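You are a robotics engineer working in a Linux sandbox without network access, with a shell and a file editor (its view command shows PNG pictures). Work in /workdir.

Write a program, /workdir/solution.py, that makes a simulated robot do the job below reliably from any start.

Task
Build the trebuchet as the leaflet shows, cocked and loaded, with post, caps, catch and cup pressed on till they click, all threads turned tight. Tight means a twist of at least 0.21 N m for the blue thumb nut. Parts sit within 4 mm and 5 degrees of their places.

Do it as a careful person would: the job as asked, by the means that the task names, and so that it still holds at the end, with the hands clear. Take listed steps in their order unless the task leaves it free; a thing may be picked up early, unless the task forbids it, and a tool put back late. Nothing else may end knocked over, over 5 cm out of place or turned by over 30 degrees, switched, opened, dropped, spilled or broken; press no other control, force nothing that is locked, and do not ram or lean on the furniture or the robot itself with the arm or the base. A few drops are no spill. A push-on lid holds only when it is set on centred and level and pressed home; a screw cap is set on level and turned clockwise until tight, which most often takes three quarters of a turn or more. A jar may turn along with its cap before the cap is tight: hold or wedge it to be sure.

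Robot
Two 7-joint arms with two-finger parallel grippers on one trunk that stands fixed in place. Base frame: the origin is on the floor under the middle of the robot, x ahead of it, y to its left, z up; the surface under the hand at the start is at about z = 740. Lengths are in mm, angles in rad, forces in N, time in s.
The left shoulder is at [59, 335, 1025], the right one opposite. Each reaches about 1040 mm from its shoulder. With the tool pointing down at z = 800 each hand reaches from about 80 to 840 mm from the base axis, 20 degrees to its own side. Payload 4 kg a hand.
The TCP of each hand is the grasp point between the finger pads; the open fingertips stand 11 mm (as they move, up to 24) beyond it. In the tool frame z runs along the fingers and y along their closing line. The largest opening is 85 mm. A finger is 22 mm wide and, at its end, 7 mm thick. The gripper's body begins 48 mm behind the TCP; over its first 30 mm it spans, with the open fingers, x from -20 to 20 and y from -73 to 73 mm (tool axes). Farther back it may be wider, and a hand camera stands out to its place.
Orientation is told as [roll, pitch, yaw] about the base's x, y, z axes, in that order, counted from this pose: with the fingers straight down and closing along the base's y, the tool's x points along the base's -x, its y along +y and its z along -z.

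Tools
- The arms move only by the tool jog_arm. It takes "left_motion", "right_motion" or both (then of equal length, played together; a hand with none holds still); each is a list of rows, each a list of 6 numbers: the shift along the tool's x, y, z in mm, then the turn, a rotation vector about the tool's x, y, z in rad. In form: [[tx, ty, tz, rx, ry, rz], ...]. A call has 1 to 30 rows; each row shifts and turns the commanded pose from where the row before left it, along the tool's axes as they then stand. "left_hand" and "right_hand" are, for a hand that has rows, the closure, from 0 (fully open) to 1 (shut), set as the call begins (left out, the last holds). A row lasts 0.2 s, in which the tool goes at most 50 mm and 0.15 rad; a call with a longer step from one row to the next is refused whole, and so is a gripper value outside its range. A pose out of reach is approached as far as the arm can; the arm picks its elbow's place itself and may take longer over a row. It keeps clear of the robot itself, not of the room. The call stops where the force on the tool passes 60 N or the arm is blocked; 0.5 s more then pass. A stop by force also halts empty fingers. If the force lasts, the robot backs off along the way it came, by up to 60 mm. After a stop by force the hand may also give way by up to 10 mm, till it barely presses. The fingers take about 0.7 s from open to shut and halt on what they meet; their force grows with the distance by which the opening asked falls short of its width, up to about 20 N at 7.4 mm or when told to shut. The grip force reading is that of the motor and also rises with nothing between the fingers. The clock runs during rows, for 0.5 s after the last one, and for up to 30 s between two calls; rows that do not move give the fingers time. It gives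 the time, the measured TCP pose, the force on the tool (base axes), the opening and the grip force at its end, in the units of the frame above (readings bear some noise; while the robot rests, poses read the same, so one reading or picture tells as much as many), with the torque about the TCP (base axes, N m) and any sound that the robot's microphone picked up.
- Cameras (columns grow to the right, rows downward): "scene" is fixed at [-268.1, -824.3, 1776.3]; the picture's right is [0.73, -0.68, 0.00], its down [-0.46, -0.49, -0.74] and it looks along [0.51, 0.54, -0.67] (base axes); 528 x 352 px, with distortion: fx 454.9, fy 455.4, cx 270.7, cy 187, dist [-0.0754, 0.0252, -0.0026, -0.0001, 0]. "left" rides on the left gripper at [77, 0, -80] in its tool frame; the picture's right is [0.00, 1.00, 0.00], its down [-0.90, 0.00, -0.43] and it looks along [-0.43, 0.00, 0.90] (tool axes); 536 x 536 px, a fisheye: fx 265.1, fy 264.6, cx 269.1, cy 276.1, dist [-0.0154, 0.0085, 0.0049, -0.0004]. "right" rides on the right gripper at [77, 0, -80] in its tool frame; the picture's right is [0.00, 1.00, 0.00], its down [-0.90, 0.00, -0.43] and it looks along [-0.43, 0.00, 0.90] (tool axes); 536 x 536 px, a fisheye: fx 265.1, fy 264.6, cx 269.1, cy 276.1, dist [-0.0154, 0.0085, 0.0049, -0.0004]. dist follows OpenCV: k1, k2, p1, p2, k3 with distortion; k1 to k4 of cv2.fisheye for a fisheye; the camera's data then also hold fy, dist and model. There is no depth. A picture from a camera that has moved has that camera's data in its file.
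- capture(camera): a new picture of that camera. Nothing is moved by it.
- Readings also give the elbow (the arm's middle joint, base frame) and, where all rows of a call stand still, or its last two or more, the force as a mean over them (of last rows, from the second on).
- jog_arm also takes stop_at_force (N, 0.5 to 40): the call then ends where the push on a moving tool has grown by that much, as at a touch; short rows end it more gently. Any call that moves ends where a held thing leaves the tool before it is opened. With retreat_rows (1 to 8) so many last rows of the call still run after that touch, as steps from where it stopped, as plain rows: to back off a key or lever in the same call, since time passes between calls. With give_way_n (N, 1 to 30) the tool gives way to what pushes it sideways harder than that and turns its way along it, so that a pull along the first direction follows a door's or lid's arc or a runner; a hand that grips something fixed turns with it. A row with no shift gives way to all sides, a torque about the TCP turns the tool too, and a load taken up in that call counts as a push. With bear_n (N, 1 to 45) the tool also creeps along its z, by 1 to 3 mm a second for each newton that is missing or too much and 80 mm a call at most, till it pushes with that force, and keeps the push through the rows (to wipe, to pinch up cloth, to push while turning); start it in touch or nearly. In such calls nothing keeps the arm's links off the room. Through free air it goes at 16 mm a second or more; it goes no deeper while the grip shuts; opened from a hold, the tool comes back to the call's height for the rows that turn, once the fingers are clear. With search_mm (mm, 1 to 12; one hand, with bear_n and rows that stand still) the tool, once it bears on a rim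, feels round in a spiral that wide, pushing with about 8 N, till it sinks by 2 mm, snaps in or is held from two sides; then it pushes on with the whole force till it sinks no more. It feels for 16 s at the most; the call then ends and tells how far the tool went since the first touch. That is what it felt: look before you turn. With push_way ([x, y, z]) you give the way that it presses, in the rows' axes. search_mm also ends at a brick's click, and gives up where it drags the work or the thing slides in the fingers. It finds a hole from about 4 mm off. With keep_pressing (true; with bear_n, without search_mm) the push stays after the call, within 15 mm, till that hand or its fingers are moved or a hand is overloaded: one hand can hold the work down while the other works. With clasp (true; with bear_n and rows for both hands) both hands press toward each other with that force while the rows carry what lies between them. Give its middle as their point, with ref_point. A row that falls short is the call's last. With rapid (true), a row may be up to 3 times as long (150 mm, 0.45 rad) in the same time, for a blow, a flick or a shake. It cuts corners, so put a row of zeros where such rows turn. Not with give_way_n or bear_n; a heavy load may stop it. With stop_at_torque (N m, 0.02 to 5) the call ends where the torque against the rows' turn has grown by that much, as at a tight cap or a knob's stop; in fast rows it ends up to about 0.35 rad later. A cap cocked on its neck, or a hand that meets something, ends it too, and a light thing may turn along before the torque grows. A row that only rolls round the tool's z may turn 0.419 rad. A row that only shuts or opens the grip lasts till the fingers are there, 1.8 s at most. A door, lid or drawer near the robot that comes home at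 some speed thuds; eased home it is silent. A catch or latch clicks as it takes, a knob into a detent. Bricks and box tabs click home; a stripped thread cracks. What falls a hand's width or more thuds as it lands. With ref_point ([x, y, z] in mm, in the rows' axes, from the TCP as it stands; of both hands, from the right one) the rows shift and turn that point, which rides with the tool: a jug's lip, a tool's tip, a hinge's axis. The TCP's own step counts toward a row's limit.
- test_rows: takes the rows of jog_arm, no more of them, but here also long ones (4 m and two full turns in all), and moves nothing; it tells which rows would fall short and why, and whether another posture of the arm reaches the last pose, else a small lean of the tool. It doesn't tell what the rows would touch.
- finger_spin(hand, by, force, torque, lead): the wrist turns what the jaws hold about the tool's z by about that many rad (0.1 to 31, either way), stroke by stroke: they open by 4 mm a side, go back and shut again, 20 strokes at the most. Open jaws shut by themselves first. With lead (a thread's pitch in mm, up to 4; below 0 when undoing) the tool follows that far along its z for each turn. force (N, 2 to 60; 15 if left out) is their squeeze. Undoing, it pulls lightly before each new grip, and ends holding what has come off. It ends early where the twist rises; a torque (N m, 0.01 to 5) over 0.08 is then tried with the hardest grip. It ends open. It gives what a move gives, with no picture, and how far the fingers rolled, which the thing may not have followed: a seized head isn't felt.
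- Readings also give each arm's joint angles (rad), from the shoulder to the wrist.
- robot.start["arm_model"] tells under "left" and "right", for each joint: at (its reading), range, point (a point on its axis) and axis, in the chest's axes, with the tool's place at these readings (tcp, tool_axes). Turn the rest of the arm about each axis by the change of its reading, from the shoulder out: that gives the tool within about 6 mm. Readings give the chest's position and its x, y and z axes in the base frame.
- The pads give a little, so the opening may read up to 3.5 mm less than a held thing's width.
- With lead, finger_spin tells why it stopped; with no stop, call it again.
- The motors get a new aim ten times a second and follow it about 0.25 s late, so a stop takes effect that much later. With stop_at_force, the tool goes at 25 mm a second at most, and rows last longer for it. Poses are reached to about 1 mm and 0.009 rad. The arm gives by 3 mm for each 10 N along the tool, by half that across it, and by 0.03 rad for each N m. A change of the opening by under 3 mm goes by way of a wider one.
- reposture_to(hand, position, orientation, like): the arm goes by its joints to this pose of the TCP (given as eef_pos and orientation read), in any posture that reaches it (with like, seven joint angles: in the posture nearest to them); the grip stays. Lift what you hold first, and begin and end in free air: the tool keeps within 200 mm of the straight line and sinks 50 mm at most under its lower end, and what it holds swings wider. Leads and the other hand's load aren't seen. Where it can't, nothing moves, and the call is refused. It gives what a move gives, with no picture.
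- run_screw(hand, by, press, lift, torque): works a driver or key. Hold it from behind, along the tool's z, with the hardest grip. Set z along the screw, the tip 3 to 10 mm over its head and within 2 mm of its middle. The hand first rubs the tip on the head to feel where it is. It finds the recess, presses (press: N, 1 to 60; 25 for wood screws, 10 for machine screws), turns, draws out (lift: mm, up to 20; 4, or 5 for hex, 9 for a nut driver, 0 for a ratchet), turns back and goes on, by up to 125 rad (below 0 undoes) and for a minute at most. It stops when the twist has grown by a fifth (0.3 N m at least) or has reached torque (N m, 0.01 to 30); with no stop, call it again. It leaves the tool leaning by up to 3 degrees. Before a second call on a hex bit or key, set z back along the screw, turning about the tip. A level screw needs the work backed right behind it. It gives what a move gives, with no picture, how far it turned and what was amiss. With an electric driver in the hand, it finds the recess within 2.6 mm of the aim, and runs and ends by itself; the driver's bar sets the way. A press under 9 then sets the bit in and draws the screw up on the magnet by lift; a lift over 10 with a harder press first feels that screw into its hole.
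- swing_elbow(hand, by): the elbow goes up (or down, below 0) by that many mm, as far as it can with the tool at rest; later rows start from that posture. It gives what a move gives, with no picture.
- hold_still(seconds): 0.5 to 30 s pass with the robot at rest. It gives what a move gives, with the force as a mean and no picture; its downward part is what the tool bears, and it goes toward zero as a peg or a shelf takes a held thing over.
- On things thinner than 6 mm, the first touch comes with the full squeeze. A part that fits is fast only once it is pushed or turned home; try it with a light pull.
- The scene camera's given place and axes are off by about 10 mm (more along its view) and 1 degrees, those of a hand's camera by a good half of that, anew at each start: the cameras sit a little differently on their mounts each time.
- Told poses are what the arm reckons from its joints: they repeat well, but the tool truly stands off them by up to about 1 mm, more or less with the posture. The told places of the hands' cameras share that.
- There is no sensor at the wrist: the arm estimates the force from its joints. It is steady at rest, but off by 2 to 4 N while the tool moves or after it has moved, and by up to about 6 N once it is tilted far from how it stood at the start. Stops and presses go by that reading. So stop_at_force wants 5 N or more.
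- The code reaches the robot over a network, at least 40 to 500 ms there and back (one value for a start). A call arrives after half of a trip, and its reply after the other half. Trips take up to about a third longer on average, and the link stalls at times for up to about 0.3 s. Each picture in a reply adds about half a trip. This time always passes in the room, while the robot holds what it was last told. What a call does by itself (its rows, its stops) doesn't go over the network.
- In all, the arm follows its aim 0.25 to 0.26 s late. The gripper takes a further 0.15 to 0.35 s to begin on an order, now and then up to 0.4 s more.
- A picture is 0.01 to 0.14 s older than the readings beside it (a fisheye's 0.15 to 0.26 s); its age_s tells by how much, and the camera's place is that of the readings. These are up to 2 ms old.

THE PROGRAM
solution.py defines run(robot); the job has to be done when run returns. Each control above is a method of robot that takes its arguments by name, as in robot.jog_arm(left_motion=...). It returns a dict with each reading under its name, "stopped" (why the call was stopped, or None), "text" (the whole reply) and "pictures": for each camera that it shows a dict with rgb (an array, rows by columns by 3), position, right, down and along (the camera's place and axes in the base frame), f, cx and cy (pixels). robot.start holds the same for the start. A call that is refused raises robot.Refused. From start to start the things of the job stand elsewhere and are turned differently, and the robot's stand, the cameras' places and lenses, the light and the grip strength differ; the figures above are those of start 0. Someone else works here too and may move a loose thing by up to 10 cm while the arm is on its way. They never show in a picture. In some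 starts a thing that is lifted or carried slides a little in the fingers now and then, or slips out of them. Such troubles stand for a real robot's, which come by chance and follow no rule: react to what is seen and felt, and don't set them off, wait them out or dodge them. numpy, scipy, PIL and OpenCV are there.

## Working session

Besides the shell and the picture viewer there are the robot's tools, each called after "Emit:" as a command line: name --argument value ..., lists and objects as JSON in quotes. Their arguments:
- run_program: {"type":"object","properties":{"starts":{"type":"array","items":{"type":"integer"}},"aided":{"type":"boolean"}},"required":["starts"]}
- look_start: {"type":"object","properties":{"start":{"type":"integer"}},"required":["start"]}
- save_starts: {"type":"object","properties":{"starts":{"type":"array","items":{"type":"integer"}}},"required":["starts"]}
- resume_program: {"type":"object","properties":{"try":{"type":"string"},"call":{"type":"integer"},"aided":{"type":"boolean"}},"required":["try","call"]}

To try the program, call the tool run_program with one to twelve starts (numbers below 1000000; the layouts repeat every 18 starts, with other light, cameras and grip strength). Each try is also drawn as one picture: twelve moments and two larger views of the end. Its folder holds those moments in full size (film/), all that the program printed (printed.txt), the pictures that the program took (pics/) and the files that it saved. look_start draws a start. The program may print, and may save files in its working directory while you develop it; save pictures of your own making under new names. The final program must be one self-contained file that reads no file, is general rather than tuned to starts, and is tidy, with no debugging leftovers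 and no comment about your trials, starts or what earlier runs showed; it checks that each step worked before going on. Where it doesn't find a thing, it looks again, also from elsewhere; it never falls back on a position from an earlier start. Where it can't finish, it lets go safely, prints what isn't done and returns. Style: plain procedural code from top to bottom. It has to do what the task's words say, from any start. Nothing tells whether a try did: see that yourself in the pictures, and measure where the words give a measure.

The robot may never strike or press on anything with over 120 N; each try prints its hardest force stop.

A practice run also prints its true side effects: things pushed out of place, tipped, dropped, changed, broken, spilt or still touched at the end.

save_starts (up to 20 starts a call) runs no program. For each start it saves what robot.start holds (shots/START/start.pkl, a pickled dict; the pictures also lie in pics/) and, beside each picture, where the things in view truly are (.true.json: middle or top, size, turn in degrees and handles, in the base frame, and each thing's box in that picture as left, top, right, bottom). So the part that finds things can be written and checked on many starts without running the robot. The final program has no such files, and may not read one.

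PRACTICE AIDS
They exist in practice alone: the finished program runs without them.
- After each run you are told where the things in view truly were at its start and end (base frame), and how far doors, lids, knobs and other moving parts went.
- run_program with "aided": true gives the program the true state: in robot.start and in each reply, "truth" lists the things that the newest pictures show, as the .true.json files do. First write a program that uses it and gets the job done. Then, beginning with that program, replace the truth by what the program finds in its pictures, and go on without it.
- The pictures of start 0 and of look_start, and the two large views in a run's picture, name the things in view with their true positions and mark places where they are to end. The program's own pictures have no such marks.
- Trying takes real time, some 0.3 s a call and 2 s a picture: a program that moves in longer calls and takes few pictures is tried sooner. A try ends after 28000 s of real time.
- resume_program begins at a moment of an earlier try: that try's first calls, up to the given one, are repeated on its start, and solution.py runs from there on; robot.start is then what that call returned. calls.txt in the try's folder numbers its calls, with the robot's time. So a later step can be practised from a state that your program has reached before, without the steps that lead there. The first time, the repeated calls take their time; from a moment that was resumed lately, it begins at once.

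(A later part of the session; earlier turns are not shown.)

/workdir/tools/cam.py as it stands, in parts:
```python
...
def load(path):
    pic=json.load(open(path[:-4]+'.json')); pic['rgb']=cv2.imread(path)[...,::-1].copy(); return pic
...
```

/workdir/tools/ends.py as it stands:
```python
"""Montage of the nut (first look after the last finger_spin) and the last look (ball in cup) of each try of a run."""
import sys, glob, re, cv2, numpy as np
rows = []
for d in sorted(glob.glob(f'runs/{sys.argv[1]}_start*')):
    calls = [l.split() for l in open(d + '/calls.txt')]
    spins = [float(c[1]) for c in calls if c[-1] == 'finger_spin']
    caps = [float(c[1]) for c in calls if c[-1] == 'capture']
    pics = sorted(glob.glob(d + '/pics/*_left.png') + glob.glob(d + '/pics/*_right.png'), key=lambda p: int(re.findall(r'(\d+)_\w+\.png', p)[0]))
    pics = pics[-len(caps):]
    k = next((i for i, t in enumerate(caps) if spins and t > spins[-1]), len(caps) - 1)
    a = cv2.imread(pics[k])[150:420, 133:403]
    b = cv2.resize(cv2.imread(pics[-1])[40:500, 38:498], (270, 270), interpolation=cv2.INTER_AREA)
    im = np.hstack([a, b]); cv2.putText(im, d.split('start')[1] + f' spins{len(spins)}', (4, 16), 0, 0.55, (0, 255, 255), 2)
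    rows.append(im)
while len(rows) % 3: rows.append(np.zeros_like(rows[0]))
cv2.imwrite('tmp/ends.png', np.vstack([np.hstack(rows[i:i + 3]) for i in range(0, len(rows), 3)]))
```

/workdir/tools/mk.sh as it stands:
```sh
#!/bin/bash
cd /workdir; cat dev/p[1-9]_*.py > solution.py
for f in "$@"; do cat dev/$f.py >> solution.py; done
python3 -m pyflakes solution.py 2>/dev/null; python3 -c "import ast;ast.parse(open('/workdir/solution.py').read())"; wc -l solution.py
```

View /workdir/tmp/ends.png

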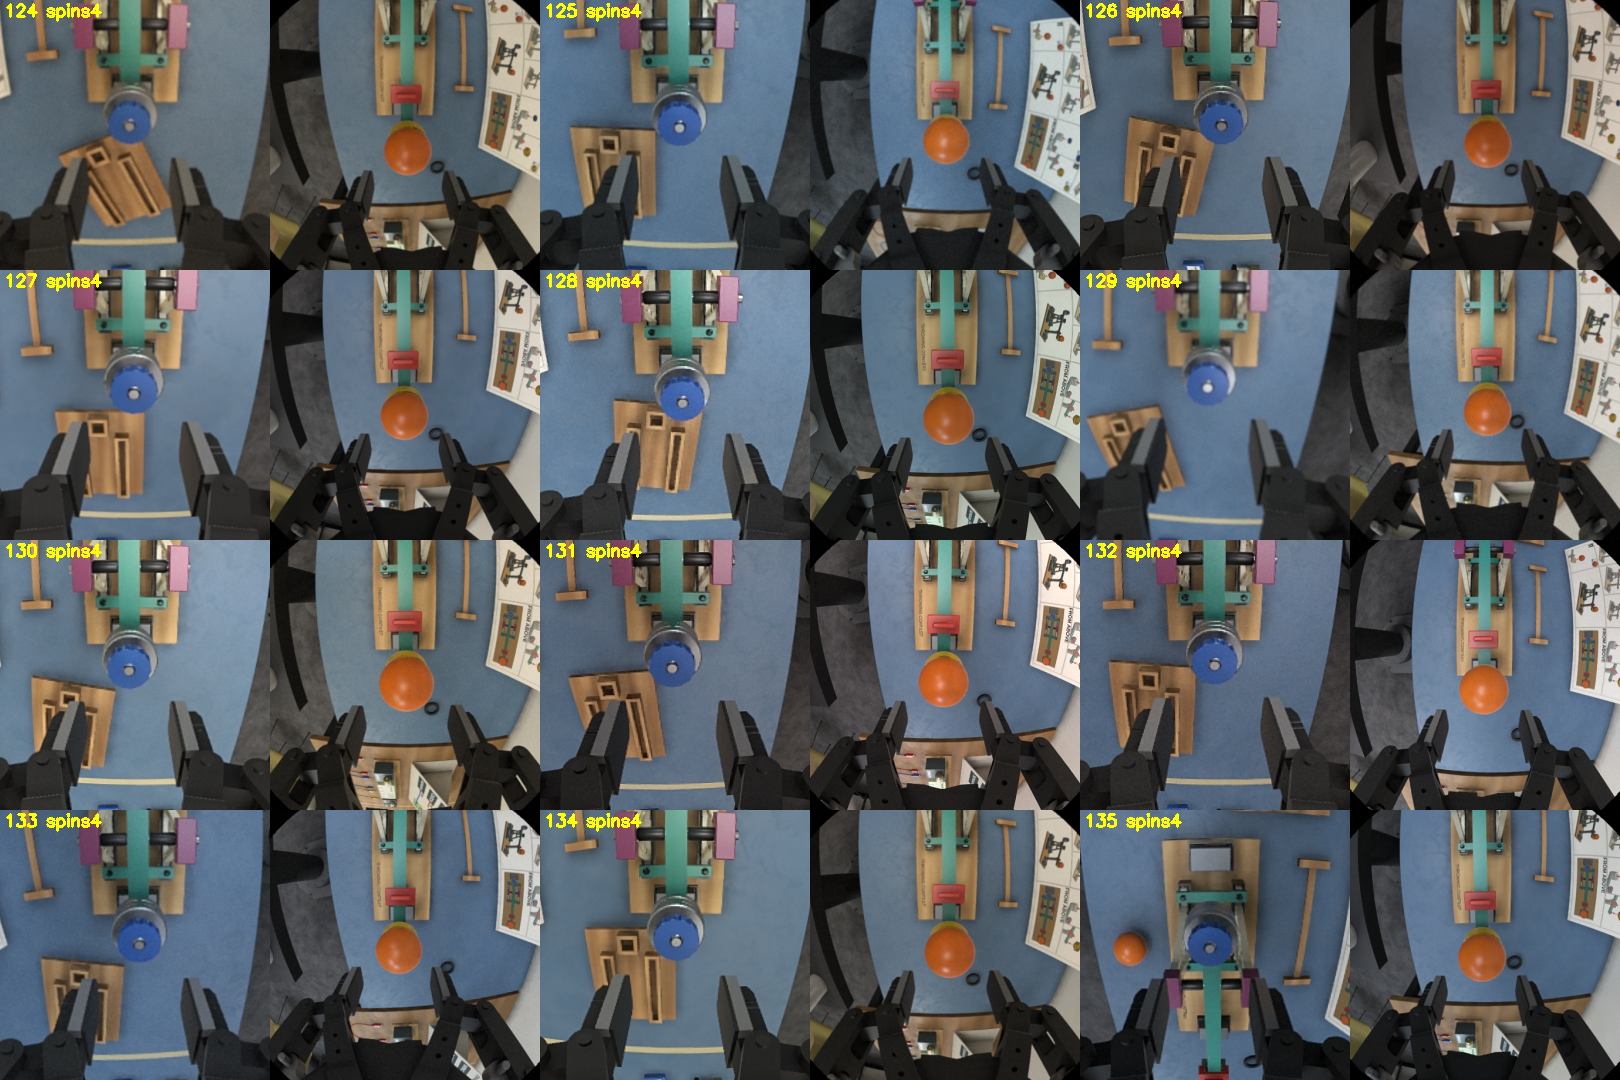

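```bash
cd /workdir && cat > tools/margins.py <<'EOF'
import sys, glob, pickle, numpy as np, collections
PL = {'ballast block': [(146.3,0,30,0),(-146.3,0,30,0)], 'tower frame': [(-50,35,95,0),(-50,-35,95,0)], 'cross tie': [(-101.2,0,49.3,90),(1.2,0,49.3,90)],
      'catch post': [(95,0,92,0)], 'throwing arm': [(15,0,188,0)], 'arm catch': [(95,0,174,0)], 'bearing cap': [(-50,35,173,0),(-50,-35,173,0)],
      'counterweight disc': [(-115,0,177,None),(-115,0,186,None),(-115,0,195,None)], 'contest ball': [(150.3,0,214,None)]}
res = collections.defaultdict(list)
for run in sys.argv[1:]:
  for d in sorted(glob.glob(f'runs/{run}_start*')):
    if 'is built' not in open(d + '/printed.txt').read(): continue
    fs = sorted(glob.glob(d + '/v*.pkl'))
    seen = {}
    for f in fs[-4:]:
        tr = pickle.load(open(f, 'rb'))['truth']
        b = [t for t in tr if t['name'] == 'trebuchet base']
        if not b: continue
        b = b[0]; a = np.radians(b['yaw']); R = np.array([[np.cos(a), np.sin(a)], [-np.sin(a), np.cos(a)]])
        for t in tr:
            if t['name'] in PL:
                p = np.r_[R @ (np.array(t['centre'][:2]) - b['centre'][:2]), t['centre'][2] - 740]
                k = min(range(len(PL[t['name']])), key=lambda i: np.linalg.norm(p - PL[t['name']][i][:3])); q = PL[t['name']][k]
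                e = np.linalg.norm(p - q[:3]); y = 0 if q[3] is None else (t['yaw'] - b['yaw'] - q[3] + 90) % 180 - 90
                if e < 15: seen[t['name'], k] = (e, abs(y), min(t['tilt'] % 90, 90 - t['tilt'] % 90), d[5:])
    for (n, k), v in seen.items(): res[n].append(v)
for n, v in res.items():
    print(n, len(v)); 
    for i, w in enumerate(('mm', 'yaw', 'tilt')): print('   ', w, [(round(float(x[i]), 1), x[3]) for x in sorted(v, key=lambda x: -x[i])[:4]])
EOF
python3 tools/margins.py 030 031 032 033 035 036
```

```text
ballast block 109
    mm [(3.0, '033_start92'), (2.1, '031_start64'), (1.8, '032_start87'), (1.7, '030_start50')]
    yaw [(1.0, '030_start50'), (1.0, '030_start50'), (1.0, '030_start51'), (1.0, '030_start51')]
    tilt [(0.0, '030_start36'), (0.0, '030_start36'), (0.0, '030_start37'), (0.0, '030_start37')]
tower frame 110
    mm [(1.4, '036_start113'), (1.4, '036_start115'), (1.2, '033_start92'), (1.2, '030_start42')]
    yaw [(1.0, '030_start50'), (1.0, '035_start111'), (1.0, '035_start111'), (1.0, '036_start113')]
    tilt [(1.0, '036_start117'), (0.0, '030_start36'), (0.0, '030_start36'), (0.0, '030_start37')]
cross tie 110
    mm [(1.9, '036_start113'), (1.7, '035_start107'), (1.7, '035_start111'), (1.6, '032_start77')]
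    yaw [(1.0, '030_start37'), (1.0, '030_start37'), (1.0, '030_start48'), (1.0, '030_start48')]
    tilt [(0.0, '030_start36'), (0.0, '030_start36'), (0.0, '030_start37'), (0.0, '030_start37')]
throwing arm 55
    mm [(2.0, '030_start37'), (1.7, '036_start112'), (1.6, '031_start56'), (1.5, '030_start41')]
    yaw [(1.0, '030_start42'), (1.0, '030_start50'), (1.0, '030_start51'), (1.0, '032_start77')]
    tilt [(0.0, '030_start36'), (0.0, '030_start37'), (0.0, '030_start41'), (0.0, '030_start42')]
counterweight disc 161
    mm [(3.2, '033_start92'), (3.2, '033_start92'), (3.2, '033_start92'), (3.0, '033_start88')]
    yaw [(0.0, '030_start36'), (0.0, '030_start36'), (0.0, '030_start36'), (0.0, '030_start37')]
    tilt [(0.0, '030_start36'), (0.0, '030_start36'), (0.0, '030_start36'), (0.0, '030_start37')]
bearing cap 108
    mm [(1.4, '036_start113'), (1.4, '036_start115'), (1.3, '032_start87'), (1.2, '033_start92')]
    yaw [(2.0, '030_start53'), (1.0, '030_start37'), (1.0, '030_start41'), (1.0, '030_start44')]
    tilt [(1.0, '036_start117'), (0.0, '030_start36'), (0.0, '030_start36'), (0.0, '030_start37')]
catch post 55
    mm [(1.0, '035_start111'), (1.0, '035_start101'), (1.0, '033_start97'), (0.7, '031_start64')]
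    yaw [(2.0, '030_start47'), (2.0, '030_start48'), (2.0, '033_start95'), (1.0, '031_start56')]
    tilt [(0.0, '030_start36'), (0.0, '030_start37'), (0.0, '030_start41'), (0.0, '030_start42')]
arm catch 55
    mm [(1.0, '035_start111'), (1.0, '035_start101'), (1.0, '033_start97'), (0.7, '031_start64')]
    yaw [(2.0, '030_start53'), (2.0, '033_start92'), (1.0, '030_start37'), (1.0, '030_start41')]
    tilt [(0.0, '030_start36'), (0.0, '030_start37'), (0.0, '030_start41'), (0.0, '030_start42')]
contest ball 55
    mm [(3.1, '035_start111'), (2.7, '036_start115'), (2.6, '032_start87'), (2.5, '033_start97')]
    yaw [(0.0, '030_start36'), (0.0, '030_start37'), (0.0, '030_start41'), (0.0, '030_start42')]
    tilt [(34.0, '031_start64'), (28.0, '035_start111'), (28.0, '036_start114'), (26.0, '032_start78')]
```

```bash
cd /workdir && cp solution.py tmp/solution_037_good.py && tools/mk.sh hooks
```

```text
1773 solution.py
```

Emit:
run_program --starts '[136,137,138,139,140,141,142,143,144,145,146,147]' --aided true

```text
start 136: the program ran to its end; ended at 1010 s after 434 calls; force stops 0; side effects: none; picture: runs/038_start136/film.png
truly, at the start (base frame, mm): trebuchet base middle [566.0, -73.0, 759.0], turned -92.0 degrees; ballast block middle [769.0, -446.0, 755.0], turned -105.0 degrees; ballast block middle [525.0, -306.0, 755.0], turned -86.0 degrees; tower frame middle [588.0, 259.0, 830.0], turned -87.0 degrees; tower frame middle [658.0, 262.0, 830.0], turned -87.0 degrees; cross tie middle [496.0, 171.0, 744.0], turned 116.0 degrees; cross tie middle [428.0, 138.0, 744.0], turned -95.0 degrees; throwing arm middle [702.0, -53.0, 779.0], turned -90.0 degrees; counterweight disc middle [415.0, -68.0, 744.0], turned -61.0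 degrees; counterweight disc middle [486.0, -394.0, 744.0], turned -51.0 degrees; counterweight disc middle [710.0, -236.0, 744.0], turned -103.0 degrees; contest ball middle [634.0, -463.0, 766.0], turned -177.0 degrees; bearing cap middle [734.0, 359.0, 747.0], turned 122.0 degrees; bearing cap middle [521.0, 413.0, 747.0], turned -157.0 degrees; catch post middle [722.0, 181.0, 817.0], turned 27.0 degrees; arm catch middle [454.0, 2.0, 754.0], turned -28.0 degrees
truly, at the end (base frame, mm): trebuchet base middle [566.0, -72.0, 759.0], turned -92.0 degrees; ballast block middle [573.0, 74.0, 770.0], turned -92.0 degrees; ballast block middle [559.0, -219.0, 770.0], turned 87.0 degrees; tower frame middle [603.0, -24.0, 835.0], turned -92.0 degrees; tower frame middle [533.0, -21.0, 835.0], turned -92.0 degrees; cross tie middle [566.0, -73.0, 789.0], turned 178.0 degrees; cross tie middle [570.0, 29.0, 789.0], turned -2.0 degrees; throwing arm middle [566.0, -88.0, 928.0], turned -92.0 degrees; counterweight disc middle [570.0, 42.0, 917.0], turned 172.0 degrees; counterweight disc middle [569.0, 42.0, 926.0], turned 143.0 degrees; counterweight disc middle [569.0, 42.0, 935.0], turned -167.0 degrees; contest ball middle [561.0, -223.0, 954.0], turned -22.0 degrees; bearing cap middle [603.0, -24.0, 913.0], turned -93.0 degrees; bearing cap middle [533.0, -21.0, 913.0], turned -93.0 degrees; catch post middle [562.0, -167.0, 832.0], turned 88.0 degrees; arm catch middle [562.0, -167.0, 914.0], turned -93.0 degrees
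The trebuchet is built.
real 1696 cpu 96 sim 1010.3 looks 85

start 137: the program ran to its end; ended at 1096 s after 434 calls; force stops 0; side effects: none; picture: runs/038_start137/film.png
truly, at the start (base frame, mm): trebuchet base middle [507.0, 0.0, 759.0], turned -90.0 degrees; ballast block middle [437.0, -358.0, 755.0], turned 118.0 degrees; ballast block middle [346.0, -18.0, 755.0], turned 1.0 degrees; tower frame middle [554.0, 344.0, 830.0], turned -90.0 degrees; tower frame middle [624.0, 344.0, 830.0], turned -90.0 degrees; cross tie middle [408.0, 268.0, 744.0], turned 166.0 degrees; cross tie middle [440.0, 352.0, 744.0], turned 87.0 degrees; throwing arm middle [637.0, 77.0, 778.0], turned 91.0 degrees; counterweight disc middle [539.0, -413.0, 744.0], turned 105.0 degrees; counterweight disc middle [542.0, -232.0, 744.0], turned -7.0 degrees; counterweight disc middle [626.0, -158.0, 744.0], turned -123.0 degrees; contest ball middle [699.0, -266.0, 766.0], turned -156.0 degrees; bearing cap middle [392.0, 77.0, 747.0], turned 163.0 degrees; bearing cap middle [731.0, 299.0, 747.0], turned 3.0 degrees; catch post middle [362.0, 124.0, 817.0], turned -3.0 degrees; arm catch middle [367.0, 346.0, 754.0], turned -152.0 degrees
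truly, at the end (base frame, mm): trebuchet base middle [507.0, 1.0, 759.0], turned -90.0 degrees; ballast block middle [507.0, -146.0, 770.0], turned -90.0 degrees; ballast block middle [507.0, 147.0, 770.0], turned -90.0 degrees; tower frame middle [472.0, 51.0, 835.0], turned -90.0 degrees; tower frame middle [542.0, 50.0, 835.0], turned -90.0 degrees; cross tie middle [507.0, 102.0, 789.0], turned 180.0 degrees; cross tie middle [507.0, -1.0, 789.0], turned 0.0 degrees; throwing arm middle [508.0, -14.0, 928.0], turned -90.0 degrees; counterweight disc middle [507.0, 115.0, 935.0], turned -60.0 degrees; counterweight disc middle [507.0, 115.0, 917.0], turned 8.0 degrees; counterweight disc middle [507.0, 115.0, 926.0], turned 12.0 degrees; contest ball middle [508.0, -149.0, 954.0], turned 16.0 degrees; bearing cap middle [472.0, 51.0, 913.0], turned 90.0 degrees; bearing cap middle [542.0, 50.0, 913.0], turned -90.0 degrees; catch post middle [507.0, -94.0, 832.0], turned 90.0 degrees; arm catch middle [507.0, -94.0, 914.0], turned -89.0 degrees
The trebuchet is built.
real 1801 cpu 99 sim 1095.7 looks 88

start 138: the program ran to its end; ended at 1100 s after 428 calls; force stops 0; side effects: none; picture: runs/038_start138/film.png
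truly, at the start (base frame, mm): trebuchet base middle [520.0, -41.0, 759.0], turned -91.0 degrees; ballast block middle [435.0, -426.0, 755.0], turned -84.0 degrees; ballast block middle [700.0, -390.0, 755.0], turned -150.0 degrees; tower frame middle [525.0, 323.0, 830.0], turned -91.0 degrees; tower frame middle [595.0, 322.0, 830.0], turned -91.0 degrees; cross tie middle [426.0, 293.0, 744.0], turned 38.0 degrees; cross tie middle [392.0, 205.0, 744.0], turned -136.0 degrees; throwing arm middle [656.0, -66.0, 779.0], turned -89.0 degrees; counterweight disc middle [523.0, -405.0, 744.0], turned 99.0 degrees; counterweight disc middle [587.0, -456.0, 744.0], turned 71.0 degrees; counterweight disc middle [456.0, -302.0, 744.0], turned -118.0 degrees; contest ball middle [396.0, -147.0, 766.0], turned -47.0 degrees; bearing cap middle [409.0, 125.0, 747.0], turned 119.0 degrees; bearing cap middle [732.0, 295.0, 747.0], turned 109.0 degrees; catch post middle [427.0, 356.0, 817.0], turned -118.0 degrees; arm catch middle [385.0, -26.0, 754.0], turned 148.0 degrees
truly, at the end (base frame, mm): trebuchet base middle [520.0, -41.0, 759.0], turned -91.0 degrees; ballast block middle [517.0, -188.0, 770.0], turned 88.0 degrees; ballast block middle [522.0, 105.0, 770.0], turned -91.0 degrees; tower frame middle [555.0, 8.0, 835.0], turned -91.0 degrees; tower frame middle [485.0, 9.0, 835.0], turned -91.0 degrees; cross tie middle [519.0, -43.0, 789.0], turned -1.0 degrees; cross tie middle [521.0, 59.0, 789.0], turned 179.0 degrees; throwing arm middle [520.0, -56.0, 928.0], turned -91.0 degrees; counterweight disc middle [521.0, 73.0, 926.0], turned -66.0 degrees; counterweight disc middle [521.0, 73.0, 917.0], turned -95.0 degrees; counterweight disc middle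 [521.0, 74.0, 935.0], turned -179.0 degrees; contest ball middle [518.0, -191.0, 954.0], turned -139.0 degrees; bearing cap middle [485.0, 9.0, 913.0], turned -90.0 degrees; bearing cap middle [555.0, 8.0, 913.0], turned 89.0 degrees; catch post middle [518.0, -136.0, 832.0], turned 90.0 degrees; arm catch middle [518.0, -136.0, 914.0], turned 89.0 degrees
The trebuchet is built.
real 1736 cpu 94 sim 1100.3 looks 84

start 139: the program ran to its end; ended at 1073 s after 478 calls; force stops 0; side effects: none; picture: runs/038_start139/film.png
truly, at the start (base frame, mm): trebuchet base middle [566.0, 16.0, 759.0], turned -92.0 degrees; ballast block middle [390.0, -342.0, 755.0], turned -45.0 degrees; ballast block middle [455.0, 6.0, 755.0], turned 164.0 degrees; tower frame middle [605.0, 332.0, 830.0], turned -90.0 degrees; tower frame middle [675.0, 333.0, 830.0], turned -90.0 degrees; cross tie middle [478.0, 396.0, 744.0], turned 53.0 degrees; cross tie middle [433.0, 250.0, 744.0], turned -29.0 degrees; throwing arm middle [706.0, 39.0, 779.0], turned 88.0 degrees; counterweight disc middle [403.0, -202.0, 744.0], turned 154.0 degrees; counterweight disc middle [478.0, -393.0, 744.0], turned -25.0 degrees; counterweight disc middle [449.0, -73.0, 744.0], turned -15.0 degrees; contest ball middle [488.0, -231.0, 766.0], turned 92.0 degrees; bearing cap middle [795.0, 279.0, 747.0], turned -172.0 degrees; bearing cap middle [520.0, 254.0, 747.0], turned 45.0 degrees; catch post middle [754.0, 239.0, 817.0], turned 102.0 degrees; arm catch middle [397.0, 26.0, 754.0], turned -104.0 degrees
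truly, at the end (base frame, mm): trebuchet base middle [566.0, 16.0, 759.0], turned -92.0 degrees; ballast block middle [572.0, 163.0, 770.0], turned -92.0 degrees; ballast block middle [560.0, -130.0, 770.0], turned -92.0 degrees; tower frame middle [533.0, 67.0, 835.0], turned -92.0 degrees; tower frame middle [603.0, 65.0, 835.0], turned -92.0 degrees; cross tie middle [566.0, 15.0, 789.0], turned -2.0 degrees; cross tie middle [569.0, 118.0, 789.0], turned -2.0 degrees; throwing arm middle [565.0, 1.0, 928.0], turned -92.0 degrees; counterweight disc middle [569.0, 132.0, 926.0], turned 32.0 degrees; counterweight disc middle [569.0, 132.0, 935.0], turned -73.0 degrees; counterweight disc middle [570.0, 132.0, 917.0], turned -133.0 degrees; contest ball middle [562.0, -133.0, 954.0], turned -98.0 degrees; bearing cap middle [533.0, 67.0, 913.0], turned 88.0 degrees; bearing cap middle [603.0, 65.0, 913.0], turned 88.0 degrees; catch post middle [562.0, -79.0, 832.0], turned 88.0 degrees; arm catch middle [562.0, -79.0, 914.0], turned 88.0 degrees
The trebuchet is built.
real 1730 cpu 103 sim 1072.8 looks 95

start 140: the program ran to its end; ended at 1024 s after 437 calls; force stops 0; side effects: none; picture: runs/038_start140/film.png
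truly, at the start (base frame, mm): trebuchet base middle [616.0, 11.0, 759.0], turned -89.0 degrees; ballast block middle [595.0, -212.0, 755.0], turned 127.0 degrees; ballast block middle [482.0, -242.0, 755.0], turned 0.0 degrees; tower frame middle [576.0, 361.0, 830.0], turned -82.0 degrees; tower frame middle [646.0, 371.0, 830.0], turned -82.0 degrees; cross tie middle [690.0, 514.0, 744.0], turned -24.0 degrees; cross tie middle [480.0, 338.0, 744.0], turned 56.0 degrees; throwing arm middle [752.0, 47.0, 779.0], turned -90.0 degrees; counterweight disc middle [754.0, -161.0, 744.0], turned 72.0 degrees; counterweight disc middle [744.0, -350.0, 744.0], turned -134.0 degrees; counterweight disc middle [504.0, 56.0, 744.0], turned 19.0 degrees; contest ball middle [747.0, -259.0, 766.0], turned 162.0 degrees; bearing cap middle [495.0, 165.0, 747.0], turned 153.0 degrees; bearing cap middle [870.0, 412.0, 747.0], turned 159.0 degrees; catch post middle [467.0, 112.0, 817.0], turned -124.0 degrees; arm catch middle [734.0, 348.0, 754.0], turned -114.0 degrees
truly, at the end (base frame, mm): trebuchet base middle [616.0, 11.0, 759.0], turned -89.0 degrees; ballast block middle [615.0, 157.0, 770.0], turned 90.0 degrees; ballast block middle [617.0, -136.0, 770.0], turned 91.0 degrees; tower frame middle [650.0, 61.0, 835.0], turned -89.0 degrees; tower frame middle [580.0, 60.0, 835.0], turned -89.0 degrees; cross tie middle [614.0, 111.0, 789.0], turned 1.0 degrees; cross tie middle [615.0, 10.0, 789.0], turned 1.0 degrees; throwing arm middle [615.0, -4.0, 928.0], turned -89.0 degrees; counterweight disc middle [613.0, 125.0, 935.0], turned 42.0 degrees; counterweight disc middle [613.0, 125.0, 926.0], turned -14.0 degrees; counterweight disc middle [613.0,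 125.0, 917.0], turned -100.0 degrees; contest ball middle [617.0, -139.0, 954.0], turned -25.0 degrees; bearing cap middle [650.0, 61.0, 913.0], turned -90.0 degrees; bearing cap middle [580.0, 60.0, 913.0], turned 92.0 degrees; catch post middle [617.0, -84.0, 832.0], turned 90.0 degrees; arm catch middle [617.0, -84.0, 914.0], turned -89.0 degrees
The trebuchet is built.
real 1762 cpu 100 sim 1023.7 looks 86

start 141: the program ran to its end; ended at 1004 s after 461 calls; force stops 0; side effects: none; picture: runs/038_start141/film.png
truly, at the start (base frame, mm): trebuchet base middle [611.0, -82.0, 759.0], turned -89.0 degrees; ballast block middle [797.0, -451.0, 755.0], turned 173.0 degrees; ballast block middle [519.0, -444.0, 755.0], turned -152.0 degrees; tower frame middle [591.0, 278.0, 830.0], turned -80.0 degrees; tower frame middle [660.0, 290.0, 830.0], turned -80.0 degrees; cross tie middle [502.0, 381.0, 744.0], turned 109.0 degrees; cross tie middle [483.0, 107.0, 744.0], turned 121.0 degrees; throwing arm middle [747.0, -45.0, 779.0], turned -88.0 degrees; counterweight disc middle [772.0, -293.0, 744.0], turned 143.0 degrees; counterweight disc middle [590.0, -328.0, 744.0], turned -131.0 degrees; counterweight disc middle [666.0, -303.0, 744.0], turned 13.0 degrees; contest ball middle [508.0, -298.0, 766.0], turned -93.0 degrees; bearing cap middle [439.0, 345.0, 747.0], turned 179.0 degrees; bearing cap middle [461.0, 191.0, 747.0], turned -105.0 degrees; catch post middle [623.0, 124.0, 817.0], turned 85.0 degrees; arm catch middle [440.0, 262.0, 754.0], turned 145.0 degrees
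truly, at the end (base frame, mm): trebuchet base middle [611.0, -82.0, 759.0], turned -89.0 degrees; ballast block middle [609.0, 64.0, 770.0], turned -89.0 degrees; ballast block middle [613.0, -229.0, 770.0], turned 91.0 degrees; tower frame middle [645.0, -32.0, 835.0], turned 90.0 degrees; tower frame middle [575.0, -33.0, 835.0], turned -90.0 degrees; cross tie middle [610.0, 19.0, 789.0], turned 1.0 degrees; cross tie middle [530.0, 29.0, 744.0], turned 81.0 degrees; throwing arm middle [747.0, -45.0, 779.0], turned -88.0 degrees; counterweight disc middle [772.0, -293.0, 744.0], turned 143.0 degrees; counterweight disc middle [590.0, -328.0, 744.0], turned -131.0 degrees; counterweight disc middle [666.0, -303.0, 744.0], turned 13.0 degrees; contest ball middle [508.0, -298.0, 766.0], turned -93.0 degrees; bearing cap middle [439.0, 345.0, 747.0], turned 179.0 degrees; bearing cap middle [461.0, 191.0, 747.0], turned -105.0 degrees; catch post middle [623.0, 124.0, 817.0], turned 85.0 degrees; arm catch middle [440.0, 262.0, 754.0], turned 145.0 degrees
Not done: tie, post, arm, catch, cap, cap, disc, disc, disc, nut, cup, ball
real 1520 cpu 299 sim 1003.5 looks 114

start 142: the program ran to its end; ended at 1170 s after 463 calls; force stops 0; side effects: none; picture: runs/038_start142/film.png
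truly, at the start (base frame, mm): trebuchet base middle [567.0, -43.0, 759.0], turned -92.0 degrees; ballast block middle [527.0, -349.0, 755.0], turned 14.0 degrees; ballast block middle [461.0, -397.0, 755.0], turned -59.0 degrees; tower frame middle [567.0, 281.0, 830.0], turned -69.0 degrees; tower frame middle [632.0, 306.0, 830.0], turned -69.0 degrees; cross tie middle [432.0, -32.0, 744.0], turned -47.0 degrees; cross tie middle [411.0, 98.0, 744.0], turned 45.0 degrees; throwing arm middle [702.0, -53.0, 779.0], turned -90.0 degrees; counterweight disc middle [524.0, -470.0, 744.0], turned -162.0 degrees; counterweight disc middle [797.0, -452.0, 744.0], turned 103.0 degrees; counterweight disc middle [413.0, -483.0, 744.0], turned -37.0 degrees; contest ball middle [415.0, -148.0, 766.0], turned 137.0 degrees; bearing cap middle [432.0, 246.0, 747.0], turned 106.0 degrees; bearing cap middle [806.0, 273.0, 747.0], turned -155.0 degrees; catch post middle [685.0, 134.0, 817.0], turned -6.0 degrees; arm catch middle [441.0, 402.0, 754.0], turned -30.0 degrees
truly, at the end (base frame, mm): trebuchet base middle [566.0, -42.0, 759.0], turned -92.0 degrees; ballast block middle [561.0, -189.0, 770.0], turned 87.0 degrees; ballast block middle [571.0, 105.0, 770.0], turned 88.0 degrees; tower frame middle [603.0, 6.0, 835.0], turned -92.0 degrees; tower frame middle [533.0, 9.0, 835.0], turned -92.0 degrees; cross tie middle [570.0, 58.0, 789.0], turned 178.0 degrees; cross tie middle [566.0, -43.0, 789.0], turned -2.0 degrees; throwing arm middle [564.0, -58.0, 928.0], turned -92.0 degrees; counterweight disc middle [569.0, 72.0, 926.0], turned -14.0 degrees; counterweight disc middle [569.0, 73.0, 935.0], turned 71.0 degrees; counterweight disc middle [569.0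, 72.0, 917.0], turned 156.0 degrees; contest ball middle [560.0, -193.0, 954.0], turned 180.0 degrees; bearing cap middle [603.0, 6.0, 913.0], turned -92.0 degrees; bearing cap middle [533.0, 9.0, 913.0], turned 87.0 degrees; catch post middle [563.0, -137.0, 832.0], turned 88.0 degrees; arm catch middle [563.0, -137.0, 914.0], turned 88.0 degrees
The trebuchet is built.
real 1833 cpu 98 sim 1170.0 looks 91

start 143: the program ran to its end; ended at 1336 s after 558 calls; force stops 0; side effects: none; picture: runs/038_start143/film.png
truly, at the start (base frame, mm): trebuchet base middle [598.0, -49.0, 759.0], turned -88.0 degrees; ballast block middle [531.0, -397.0, 755.0], turned 145.0 degrees; ballast block middle [547.0, -482.0, 755.0], turned 155.0 degrees; tower frame middle [657.0, 275.0, 830.0], turned -90.0 degrees; tower frame middle [727.0, 275.0, 830.0], turned -90.0 degrees; cross tie middle [467.0, -73.0, 744.0], turned 132.0 degrees; cross tie middle [494.0, 230.0, 744.0], turned -106.0 degrees; throwing arm middle [734.0, -82.0, 779.0], turned -89.0 degrees; counterweight disc middle [735.0, -273.0, 744.0], turned 25.0 degrees; counterweight disc middle [579.0, -300.0, 744.0], turned 92.0 degrees; counterweight disc middle [464.0, -384.0, 744.0], turned 166.0 degrees; contest ball middle [445.0, -292.0, 766.0], turned -34.0 degrees; bearing cap middle [763.0, 423.0, 747.0], turned 58.0 degrees; bearing cap middle [804.0, 229.0, 747.0], turned 72.0 degrees; catch post middle [709.0, 136.0, 817.0], turned -150.0 degrees; arm catch middle [437.0, 323.0, 754.0], turned -35.0 degrees
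truly, at the end (base frame, mm): trebuchet base middle [600.0, -79.0, 759.0], turned -88.0 degrees; ballast block middle [606.0, -226.0, 770.0], turned 93.0 degrees; ballast block middle [593.0, 67.0, 770.0], turned 92.0 degrees; tower frame middle [562.0, -30.0, 835.0], turned -88.0 degrees; tower frame middle [633.0, -27.0, 835.0], turned -88.0 degrees; cross tie middle [595.0, 22.0, 789.0], turned 2.0 degrees; cross tie middle [600.0, -80.0, 789.0], turned -178.0 degrees; throwing arm middle [601.0, -93.0, 928.0], turned -87.0 degrees; counterweight disc middle [594.0, 36.0, 926.0], turned -33.0 degrees; counterweight disc middle [595.0, 36.0, 935.0], turned -20.0 degrees; counterweight disc middle [594.0, 36.0, 917.0], turned 5.0 degrees; contest ball middle [608.0, -228.0, 954.0], turned 140.0 degrees; bearing cap middle [633.0, -27.0, 913.0], turned 92.0 degrees; bearing cap middle [562.0, -30.0, 913.0], turned 93.0 degrees; catch post middle [604.0, -174.0, 832.0], turned 92.0 degrees; arm catch middle [604.0, -174.0, 914.0], turned 92.0 degrees
The trebuchet is built.
real 2053 cpu 176 sim 1336.3 looks 113

start 144: the program ran to its end; ended at 1084 s after 444 calls; force stops 0; side effects: none; picture: runs/038_start144/film.png
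truly, at the start (base frame, mm): trebuchet base middle [470.0, -32.0, 759.0], turned -89.0 degrees; ballast block middle [547.0, -247.0, 755.0], turned 70.0 degrees; ballast block middle [349.0, -327.0, 755.0], turned -5.0 degrees; tower frame middle [527.0, 295.0, 830.0], turned -103.0 degrees; tower frame middle [595.0, 280.0, 830.0], turned -103.0 degrees; cross tie middle [337.0, 399.0, 744.0], turned 8.0 degrees; cross tie middle [308.0, 237.0, 744.0], turned -74.0 degrees; throwing arm middle [602.0, -53.0, 779.0], turned -90.0 degrees; counterweight disc middle [333.0, -478.0, 744.0], turned 98.0 degrees; counterweight disc middle [370.0, -398.0, 744.0], turned -68.0 degrees; counterweight disc middle [372.0, -244.0, 744.0], turned 93.0 degrees; contest ball middle [466.0, -377.0, 766.0], turned -111.0 degrees; bearing cap middle [578.0, 421.0, 747.0], turned -17.0 degrees; bearing cap middle [315.0, 55.0, 747.0], turned -85.0 degrees; catch post middle [336.0, 329.0, 817.0], turned 159.0 degrees; arm catch middle [400.0, 260.0, 754.0], turned 10.0 degrees
truly, at the end (base frame, mm): trebuchet base middle [470.0, -32.0, 759.0], turned -89.0 degrees; ballast block middle [472.0, -179.0, 770.0], turned 91.0 degrees; ballast block middle [468.0, 114.0, 770.0], turned -89.0 degrees; tower frame middle [434.0, 17.0, 835.0], turned -89.0 degrees; tower frame middle [504.0, 18.0, 835.0], turned -89.0 degrees; cross tie middle [469.0, -34.0, 789.0], turned -179.0 degrees; cross tie middle [468.0, 69.0, 789.0], turned 0.0 degrees; throwing arm middle [470.0, -48.0, 928.0], turned -89.0 degrees; counterweight disc middle [469.0, 82.0, 926.0], turned -67.0 degrees; counterweight disc middle [469.0, 83.0, 935.0], turned 68.0 degrees; counterweight disc middle [469.0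, 82.0, 917.0], turned 94.0 degrees; contest ball middle [472.0, -182.0, 954.0], turned 70.0 degrees; bearing cap middle [434.0, 17.0, 913.0], turned 91.0 degrees; bearing cap middle [504.0, 18.0, 913.0], turned 91.0 degrees; catch post middle [471.0, -127.0, 832.0], turned -89.0 degrees; arm catch middle [471.0, -127.0, 914.0], turned 91.0 degrees
The trebuchet is built.
real 1755 cpu 97 sim 1084.4 looks 87

start 145: the program ran to its end; ended at 1335 s after 479 calls; force stops 0; side effects: none; picture: runs/038_start145/film.png
truly, at the start (base frame, mm): trebuchet base middle [557.0, -50.0, 759.0], turned -90.0 degrees; ballast block middle [446.0, -51.0, 755.0], turned 100.0 degrees; ballast block middle [426.0, -388.0, 755.0], turned -11.0 degrees; tower frame middle [574.0, 298.0, 830.0], turned -90.0 degrees; tower frame middle [644.0, 298.0, 830.0], turned -90.0 degrees; cross tie middle [484.0, 226.0, 744.0], turned -143.0 degrees; cross tie middle [438.0, 100.0, 744.0], turned -84.0 degrees; throwing arm middle [699.0, -9.0, 779.0], turned -88.0 degrees; counterweight disc middle [722.0, -351.0, 744.0], turned -97.0 degrees; counterweight disc middle [420.0, -171.0, 744.0], turned -1.0 degrees; counterweight disc middle [448.0, -271.0, 744.0], turned 116.0 degrees; contest ball middle [589.0, -413.0, 766.0], turned -51.0 degrees; bearing cap middle [476.0, 343.0, 747.0], turned -167.0 degrees; bearing cap middle [736.0, 168.0, 747.0], turned 29.0 degrees; catch post middle [441.0, 8.0, 817.0], turned 76.0 degrees; arm catch middle [533.0, 422.0, 754.0], turned -172.0 degrees
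truly, at the end (base frame, mm): trebuchet base middle [557.0, -50.0, 759.0], turned -90.0 degrees; ballast block middle [557.0, 97.0, 770.0], turned -90.0 degrees; ballast block middle [557.0, -197.0, 770.0], turned 90.0 degrees; tower frame middle [522.0, 0.0, 835.0], turned -90.0 degrees; tower frame middle [592.0, 0.0, 835.0], turned -90.0 degrees; cross tie middle [557.0, 51.0, 789.0], turned -179.0 degrees; cross tie middle [557.0, -51.0, 789.0], turned 0.0 degrees; throwing arm middle [557.0, -65.0, 928.0], turned -90.0 degrees; counterweight disc middle [557.0, 65.0, 926.0], turned -112.0 degrees; counterweight disc middle [557.0, 65.0, 917.0], turned -122.0 degrees; counterweight disc middle [557.0, 65.0, 935.0], turned -45.0 degrees; contest ball middle [558.0, -200.0, 954.0], turned 128.0 degrees; bearing cap middle [592.0, 0.0, 913.0], turned -90.0 degrees; bearing cap middle [522.0, 0.0, 913.0], turned 90.0 degrees; catch post middle [557.0, -145.0, 832.0], turned -90.0 degrees; arm catch middle [557.0, -145.0, 914.0], turned -90.0 degrees
The trebuchet is built.
real 1907 cpu 106 sim 1334.9 looks 94

start 146: the program ran to its end; ended at 1036 s after 434 calls; force stops 0; side effects: none; picture: runs/038_start146/film.png
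truly, at the start (base frame, mm): trebuchet base middle [564.0, -58.0, 759.0], turned -91.0 degrees; ballast block middle [525.0, -438.0, 755.0], turned -12.0 degrees; ballast block middle [474.0, -296.0, 755.0], turned 112.0 degrees; tower frame middle [581.0, 272.0, 830.0], turned -97.0 degrees; tower frame middle [650.0, 264.0, 830.0], turned -97.0 degrees; cross tie middle [511.0, 425.0, 744.0], turned -7.0 degrees; cross tie middle [388.0, 254.0, 744.0], turned 124.0 degrees; throwing arm middle [708.0, -53.0, 779.0], turned -89.0 degrees; counterweight disc middle [431.0, -31.0, 744.0], turned -22.0 degrees; counterweight disc middle [708.0, -300.0, 744.0], turned 159.0 degrees; counterweight disc middle [573.0, -365.0, 744.0], turned 148.0 degrees; contest ball middle [414.0, -115.0, 766.0], turned 163.0 degrees; bearing cap middle [492.0, 255.0, 747.0], turned 141.0 degrees; bearing cap middle [799.0, 215.0, 747.0], turned 40.0 degrees; catch post middle [752.0, 348.0, 817.0], turned 98.0 degrees; arm catch middle [446.0, 132.0, 754.0], turned -112.0 degrees
truly, at the end (base frame, mm): trebuchet base middle [564.0, -58.0, 759.0], turned -91.0 degrees; ballast block middle [568.0, 89.0, 770.0], turned -91.0 degrees; ballast block middle [561.0, -204.0, 770.0], turned -91.0 degrees; tower frame middle [530.0, -7.0, 835.0], turned -91.0 degrees; tower frame middle [600.0, -9.0, 835.0], turned -91.0 degrees; cross tie middle [566.0, 43.0, 789.0], turned 179.0 degrees; cross tie middle [564.0, -59.0, 789.0], turned 179.0 degrees; throwing arm middle [564.0, -73.0, 928.0], turned -91.0 degrees; counterweight disc middle [566.0, 57.0, 917.0], turned 173.0 degrees; counterweight disc middle [566.0, 57.0, 935.0], turned 97.0 degrees; counterweight disc middle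 [566.0, 57.0, 926.0], turned -168.0 degrees; contest ball middle [562.0, -208.0, 954.0], turned 71.0 degrees; bearing cap middle [600.0, -9.0, 913.0], turned -91.0 degrees; bearing cap middle [530.0, -7.0, 913.0], turned 88.0 degrees; catch post middle [562.0, -153.0, 832.0], turned 89.0 degrees; arm catch middle [562.0, -153.0, 914.0], turned 89.0 degrees
The trebuchet is built.
real 1668 cpu 89 sim 1035.6 looks 85

start 147: the program ran to its end; ended at 1019 s after 434 calls; force stops 0; side effects: none; picture: runs/038_start147/film.png
truly, at the start (base frame, mm): trebuchet base middle [595.0, 8.0, 759.0], turned -86.0 degrees; ballast block middle [768.0, -166.0, 755.0], turned 36.0 degrees; ballast block middle [437.0, -362.0, 755.0], turned -151.0 degrees; tower frame middle [675.0, 363.0, 830.0], turned -75.0 degrees; tower frame middle [742.0, 381.0, 830.0], turned -75.0 degrees; cross tie middle [472.0, 281.0, 744.0], turned 51.0 degrees; cross tie middle [590.0, 404.0, 744.0], turned 89.0 degrees; throwing arm middle [745.0, 50.0, 779.0], turned -91.0 degrees; counterweight disc middle [476.0, -61.0, 744.0], turned 92.0 degrees; counterweight disc middle [613.0, -253.0, 744.0], turned -65.0 degrees; counterweight disc middle [788.0, -285.0, 744.0], turned -21.0 degrees; contest ball middle [710.0, -347.0, 766.0], turned 81.0 degrees; bearing cap middle [473.0, 387.0, 747.0], turned 110.0 degrees; bearing cap middle [445.0, 184.0, 747.0], turned -9.0 degrees; catch post middle [476.0, 84.0, 817.0], turned -39.0 degrees; arm catch middle [452.0, 4.0, 754.0], turned 18.0 degrees
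truly, at the end (base frame, mm): trebuchet base middle [595.0, 8.0, 759.0], turned -86.0 degrees; ballast block middle [586.0, 155.0, 770.0], turned 93.0 degrees; ballast block middle [605.0, -138.0, 770.0], turned -86.0 degrees; tower frame middle [627.0, 60.0, 835.0], turned -86.0 degrees; tower frame middle [557.0, 55.0, 835.0], turned -86.0 degrees; cross tie middle [589.0, 108.0, 789.0], turned -177.0 degrees; cross tie middle [595.0, 7.0, 789.0], turned 3.0 degrees; throwing arm middle [597.0, -7.0, 928.0], turned -86.0 degrees; counterweight disc middle [589.0, 122.0, 917.0], turned -24.0 degrees; counterweight disc middle [588.0, 123.0, 926.0], turned 43.0 degrees; counterweight disc middle [589.0, 123.0, 935.0], turned -17.0 degrees; contest ball middle [606.0, -142.0, 954.0], turned -97.0 degrees; bearing cap middle [558.0, 55.0, 913.0], turned 94.0 degrees; bearing cap middle [627.0, 60.0, 913.0], turned 94.0 degrees; catch post middle [601.0, -87.0, 832.0], turned -86.0 degrees; arm catch middle [601.0, -87.0, 914.0], turned -87.0 degrees
The trebuchet is built.
real 1726 cpu 97 sim 1019.2 looks 85
```

```bash
cd /workdir && grep -n "TAKE tie" runs/038_start141/log.txt | head -2 && awk '/TAKE tie/{c++} c>=2' runs/038_start141/log.txt | cut -c1-170 | head -70
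```

```text
74:[325s c158 v36] TAKE tie left cost4.5 w14.0 tips[0.  0.  1.9] [501.7 381.3 766.4] y-71 t0.0 
82:[360s c178 v40] TAKE tie right cost4.5 w14.0 tips[0.  0.  1.9] [482.9 106.9 766.4] y121 t0.0 
[360s c178 v40] TAKE tie right cost4.5 w14.0 tips[0.  0.  1.9] [482.9 106.9 766.4] y121 t0.0 
[374s c183 v41]   judge tie 1 1 q0.96 [483.4 106.6 740. ] y-60 t0.0 err[ 0.4 -0.4  0.6]
[378s c185 v41]   down free [ 0.1 -0.2 -0.3] r0.2 F [1.9 0.1 0.2]
[384s c190 v42]   taken 14.0 [-0.4  0.  -0. ]
[388s c191 v42]    > jog_arm {} heard: thud | stopped in row 18 (right hand): the held thing left the tool; the commanded pose is now the measured one
[388s c191 v42] PUT False
[412s c205 v45]   judge tie 3 10 q0.67 [530.   29.2 740. ] y81 t0.0 err[0.  0.2 0.6]
[412s c205 v45]   judge tie 3 10 q0.76 [531.   29.1 739.7] y81 t7.3 err[0.4 0.2 0.3]
[412s c205 v45] SEEK None
[443s c217 v48]   judge tie 3 10 q0.79 [529.9  29.4 740. ] y81 t0.0 err[-0.1  0.4  0.6]
[443s c217 v48]   judge tie 3 10 q0.80 [529.   29.6 739.3] y81 t6.7 err[-0.4  0.5 -0.1]
[443s c217 v48] SEEK None
[468s c228 v51]   judge tie 3 10 q0.76 [530.   29.5 740. ] y80 t0.0 err[0.  0.5 0.6]
[468s c228 v51]   judge tie 3 10 q0.90 [529.   29.5 740.7] y81 t6.7 err[-0.4  0.5  1.2]
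[468s c228 v51] SEEK None
[492s c239 v54]   judge tie 3 10 q0.75 [529.8  29.5 740. ] y80 t0.0 err[-0.2  0.5  0.6]
[492s c239 v54]   judge tie 3 10 q0.92 [528.7  29.7 740.1] y80 t7.5 err[-0.7  0.6  0.7]
[492s c239 v54] SEEK None
[516s c250 v57]   judge tie 3 10 q0.73 [529.8  29.5 740. ] y80 t0.0 err[-0.2  0.5  0.6]
[516s c250 v57]   judge tie 3 10 q0.83 [528.8  29.5 739.9] y80 t7.9 err[-0.6  0.5  0.4]
[516s c250 v57] SEEK None
[540s c261 v60]   judge tie 3 10 q0.77 [529.8  29.5 740. ] y80 t0.0 err[-0.2  0.5  0.6]
[540s c261 v60]   judge tie 3 10 q0.92 [528.8  29.6 740.2] y80 t7.6 err[-0.6  0.5  0.8]
[540s c261 v60] SEEK None
[563s c272 v63]   judge tie 3 10 q0.77 [529.7  29.6 740. ] y80 t0.0 err[-0.3  0.6  0.6]
[563s c272 v63]   judge tie 3 10 q0.95 [528.7  29.8 739.9] y81 t7.2 err[-0.8  0.7  0.4]
[563s c272 v63] SEEK None
[588s c283 v66]   judge tie 3 10 q0.79 [529.8  29.7 740. ] y80 t0.0 err[-0.2  0.7  0.6]
[588s c283 v66]   judge tie 3 10 q0.95 [528.8  29.8 739.9] y81 t6.5 err[-0.6  0.7  0.5]
[588s c283 v66] SEEK None
[613s c294 v69]   judge tie 3 10 q0.77 [529.8  29.5 740. ] y80 t0.0 err[-0.2  0.5  0.6]
[613s c294 v69]   judge tie 3 10 q0.94 [528.8  29.6 740.2] y80 t7.1 err[-0.7  0.5  0.8]
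[613s c294 v69] SEEK None
[639s c305 v72]   judge tie 3 10 q0.77 [529.8  29.5 740. ] y80 t0.0 err[-0.2  0.5  0.6]
[639s c305 v72]   judge tie 3 10 q0.92 [528.8  29.6 740.2] y81 t7.2 err[-0.7  0.5  0.8]
[639s c305 v72] SEEK None
[667s c316 v75]   judge tie 3 10 q0.76 [529.8  29.6 740. ] y80 t0.0 err[-0.2  0.6  0.6]
[667s c316 v75]   judge tie 3 10 q0.91 [528.8  29.7 740.3] y80 t7.2 err[-0.7  0.6  0.9]
[667s c316 v75] SEEK None
[693s c327 v78]   judge tie 3 10 q0.74 [529.6  29.5 740. ] y80 t0.0 err[-0.4  0.5  0.6]
[693s c327 v78]   judge tie 3 10 q0.80 [528.7  29.7 739.3] y81 t7.3 err[-0.7  0.6 -0.1]
[693s c327 v78] SEEK None
[724s c338 v81]   judge tie 3 10 q0.77 [529.5  29.5 740. ] y81 t0.0 err[-0.5  0.5  0.6]
[724s c338 v81]   judge tie 3 10 q0.81 [528.6  29.6 739.4] y81 t6.6 err[-0.9  0.6 -0. ]
[724s c338 v81] SEEK None
[750s c349 v84]   judge tie 3 10 q0.79 [529.5  29.6 740. ] y81 t0.0 err[-0.5  0.6  0.6]
[750s c349 v84]   judge tie 3 10 q0.84 [528.7  29.7 739.4] y81 t6.1 err[-0.9  0.6  0. ]
[750s c349 v84] SEEK None
[777s c360 v87]   judge tie 3 10 q0.75 [529.7  29.6 740. ] y80 t0.0 err[-0.3  0.6  0.6]
[777s c360 v87]   judge tie 3 10 q0.96 [528.8  29.8 740. ] y81 t6.7 err[-0.7  0.7  0.5]
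[777s c360 v87] SEEK None
[804s c371 v90]   judge tie 3 10 q0.80 [529.7  29.6 740. ] y80 t0.0 err[-0.3  0.6  0.6]
[804s c371 v90]   judge tie 3 10 q0.95 [528.8  29.7 739.8] y81 t6.7 err[-0.6  0.6  0.3]
[804s c371 v90] SEEK None
[830s c382 v93]   judge tie 3 10 q0.78 [529.9  29.6 740. ] y81 t0.0 err[-0.1  0.6  0.6]
[830s c382 v93]   judge tie 3 10 q0.89 [528.9  29.7 739.7] y81 t7.2 err[-0.5  0.6  0.2]
[830s c382 v93] SEEK None
[853s c393 v96]   judge tie 3 10 q0.78 [529.9  29.6 740. ] y81 t0.0 err[-0.1  0.6  0.6]
[853s c393 v96]   judge tie 3 10 q0.94 [528.9  29.7 739.9] y81 t7.1 err[-0.5  0.7  0.4]
[853s c393 v96] SEEK None
[877s c404 v99]   judge tie 3 10 q0.77 [529.8  29.5 740. ] y80 t0.0 err[-0.2  0.5  0.6]
[877s c404 v99]   judge tie 3 10 q0.95 [528.8  29.7 740. ] y81 t7.0 err[-0.7  0.6  0.6]
[877s c404 v99] SEEK None
[900s c415 v102]   judge tie 3 10 q0.76 [529.8  29.5 740. ] y80 t0.0 err[-0.2  0.5  0.6]
[900s c415 v102]   judge tie 3 10 q0.92 [528.9  29.6 739.8] y81 t7.0 err[-0.6  0.5  0.4]
[900s c415 v102] SEEK None
[924s c426 v105]   judge tie 3 10 q0.77 [529.5  29.3 740. ] y80 t0.0 err[-0.5  0.3  0.6]
[924s c426 v105]   judge tie 3 10 q0.87 [528.5  29.5 739.4] y81 t6.9 err[-0.9  0.4  0. ]
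[924s c426 v105] SEEK None
[947s c437 v108]   judge tie 3 10 q0.76 [529.6  29.3 740. ] y80 t0.0 err[-0.4  0.3  0.6]
```

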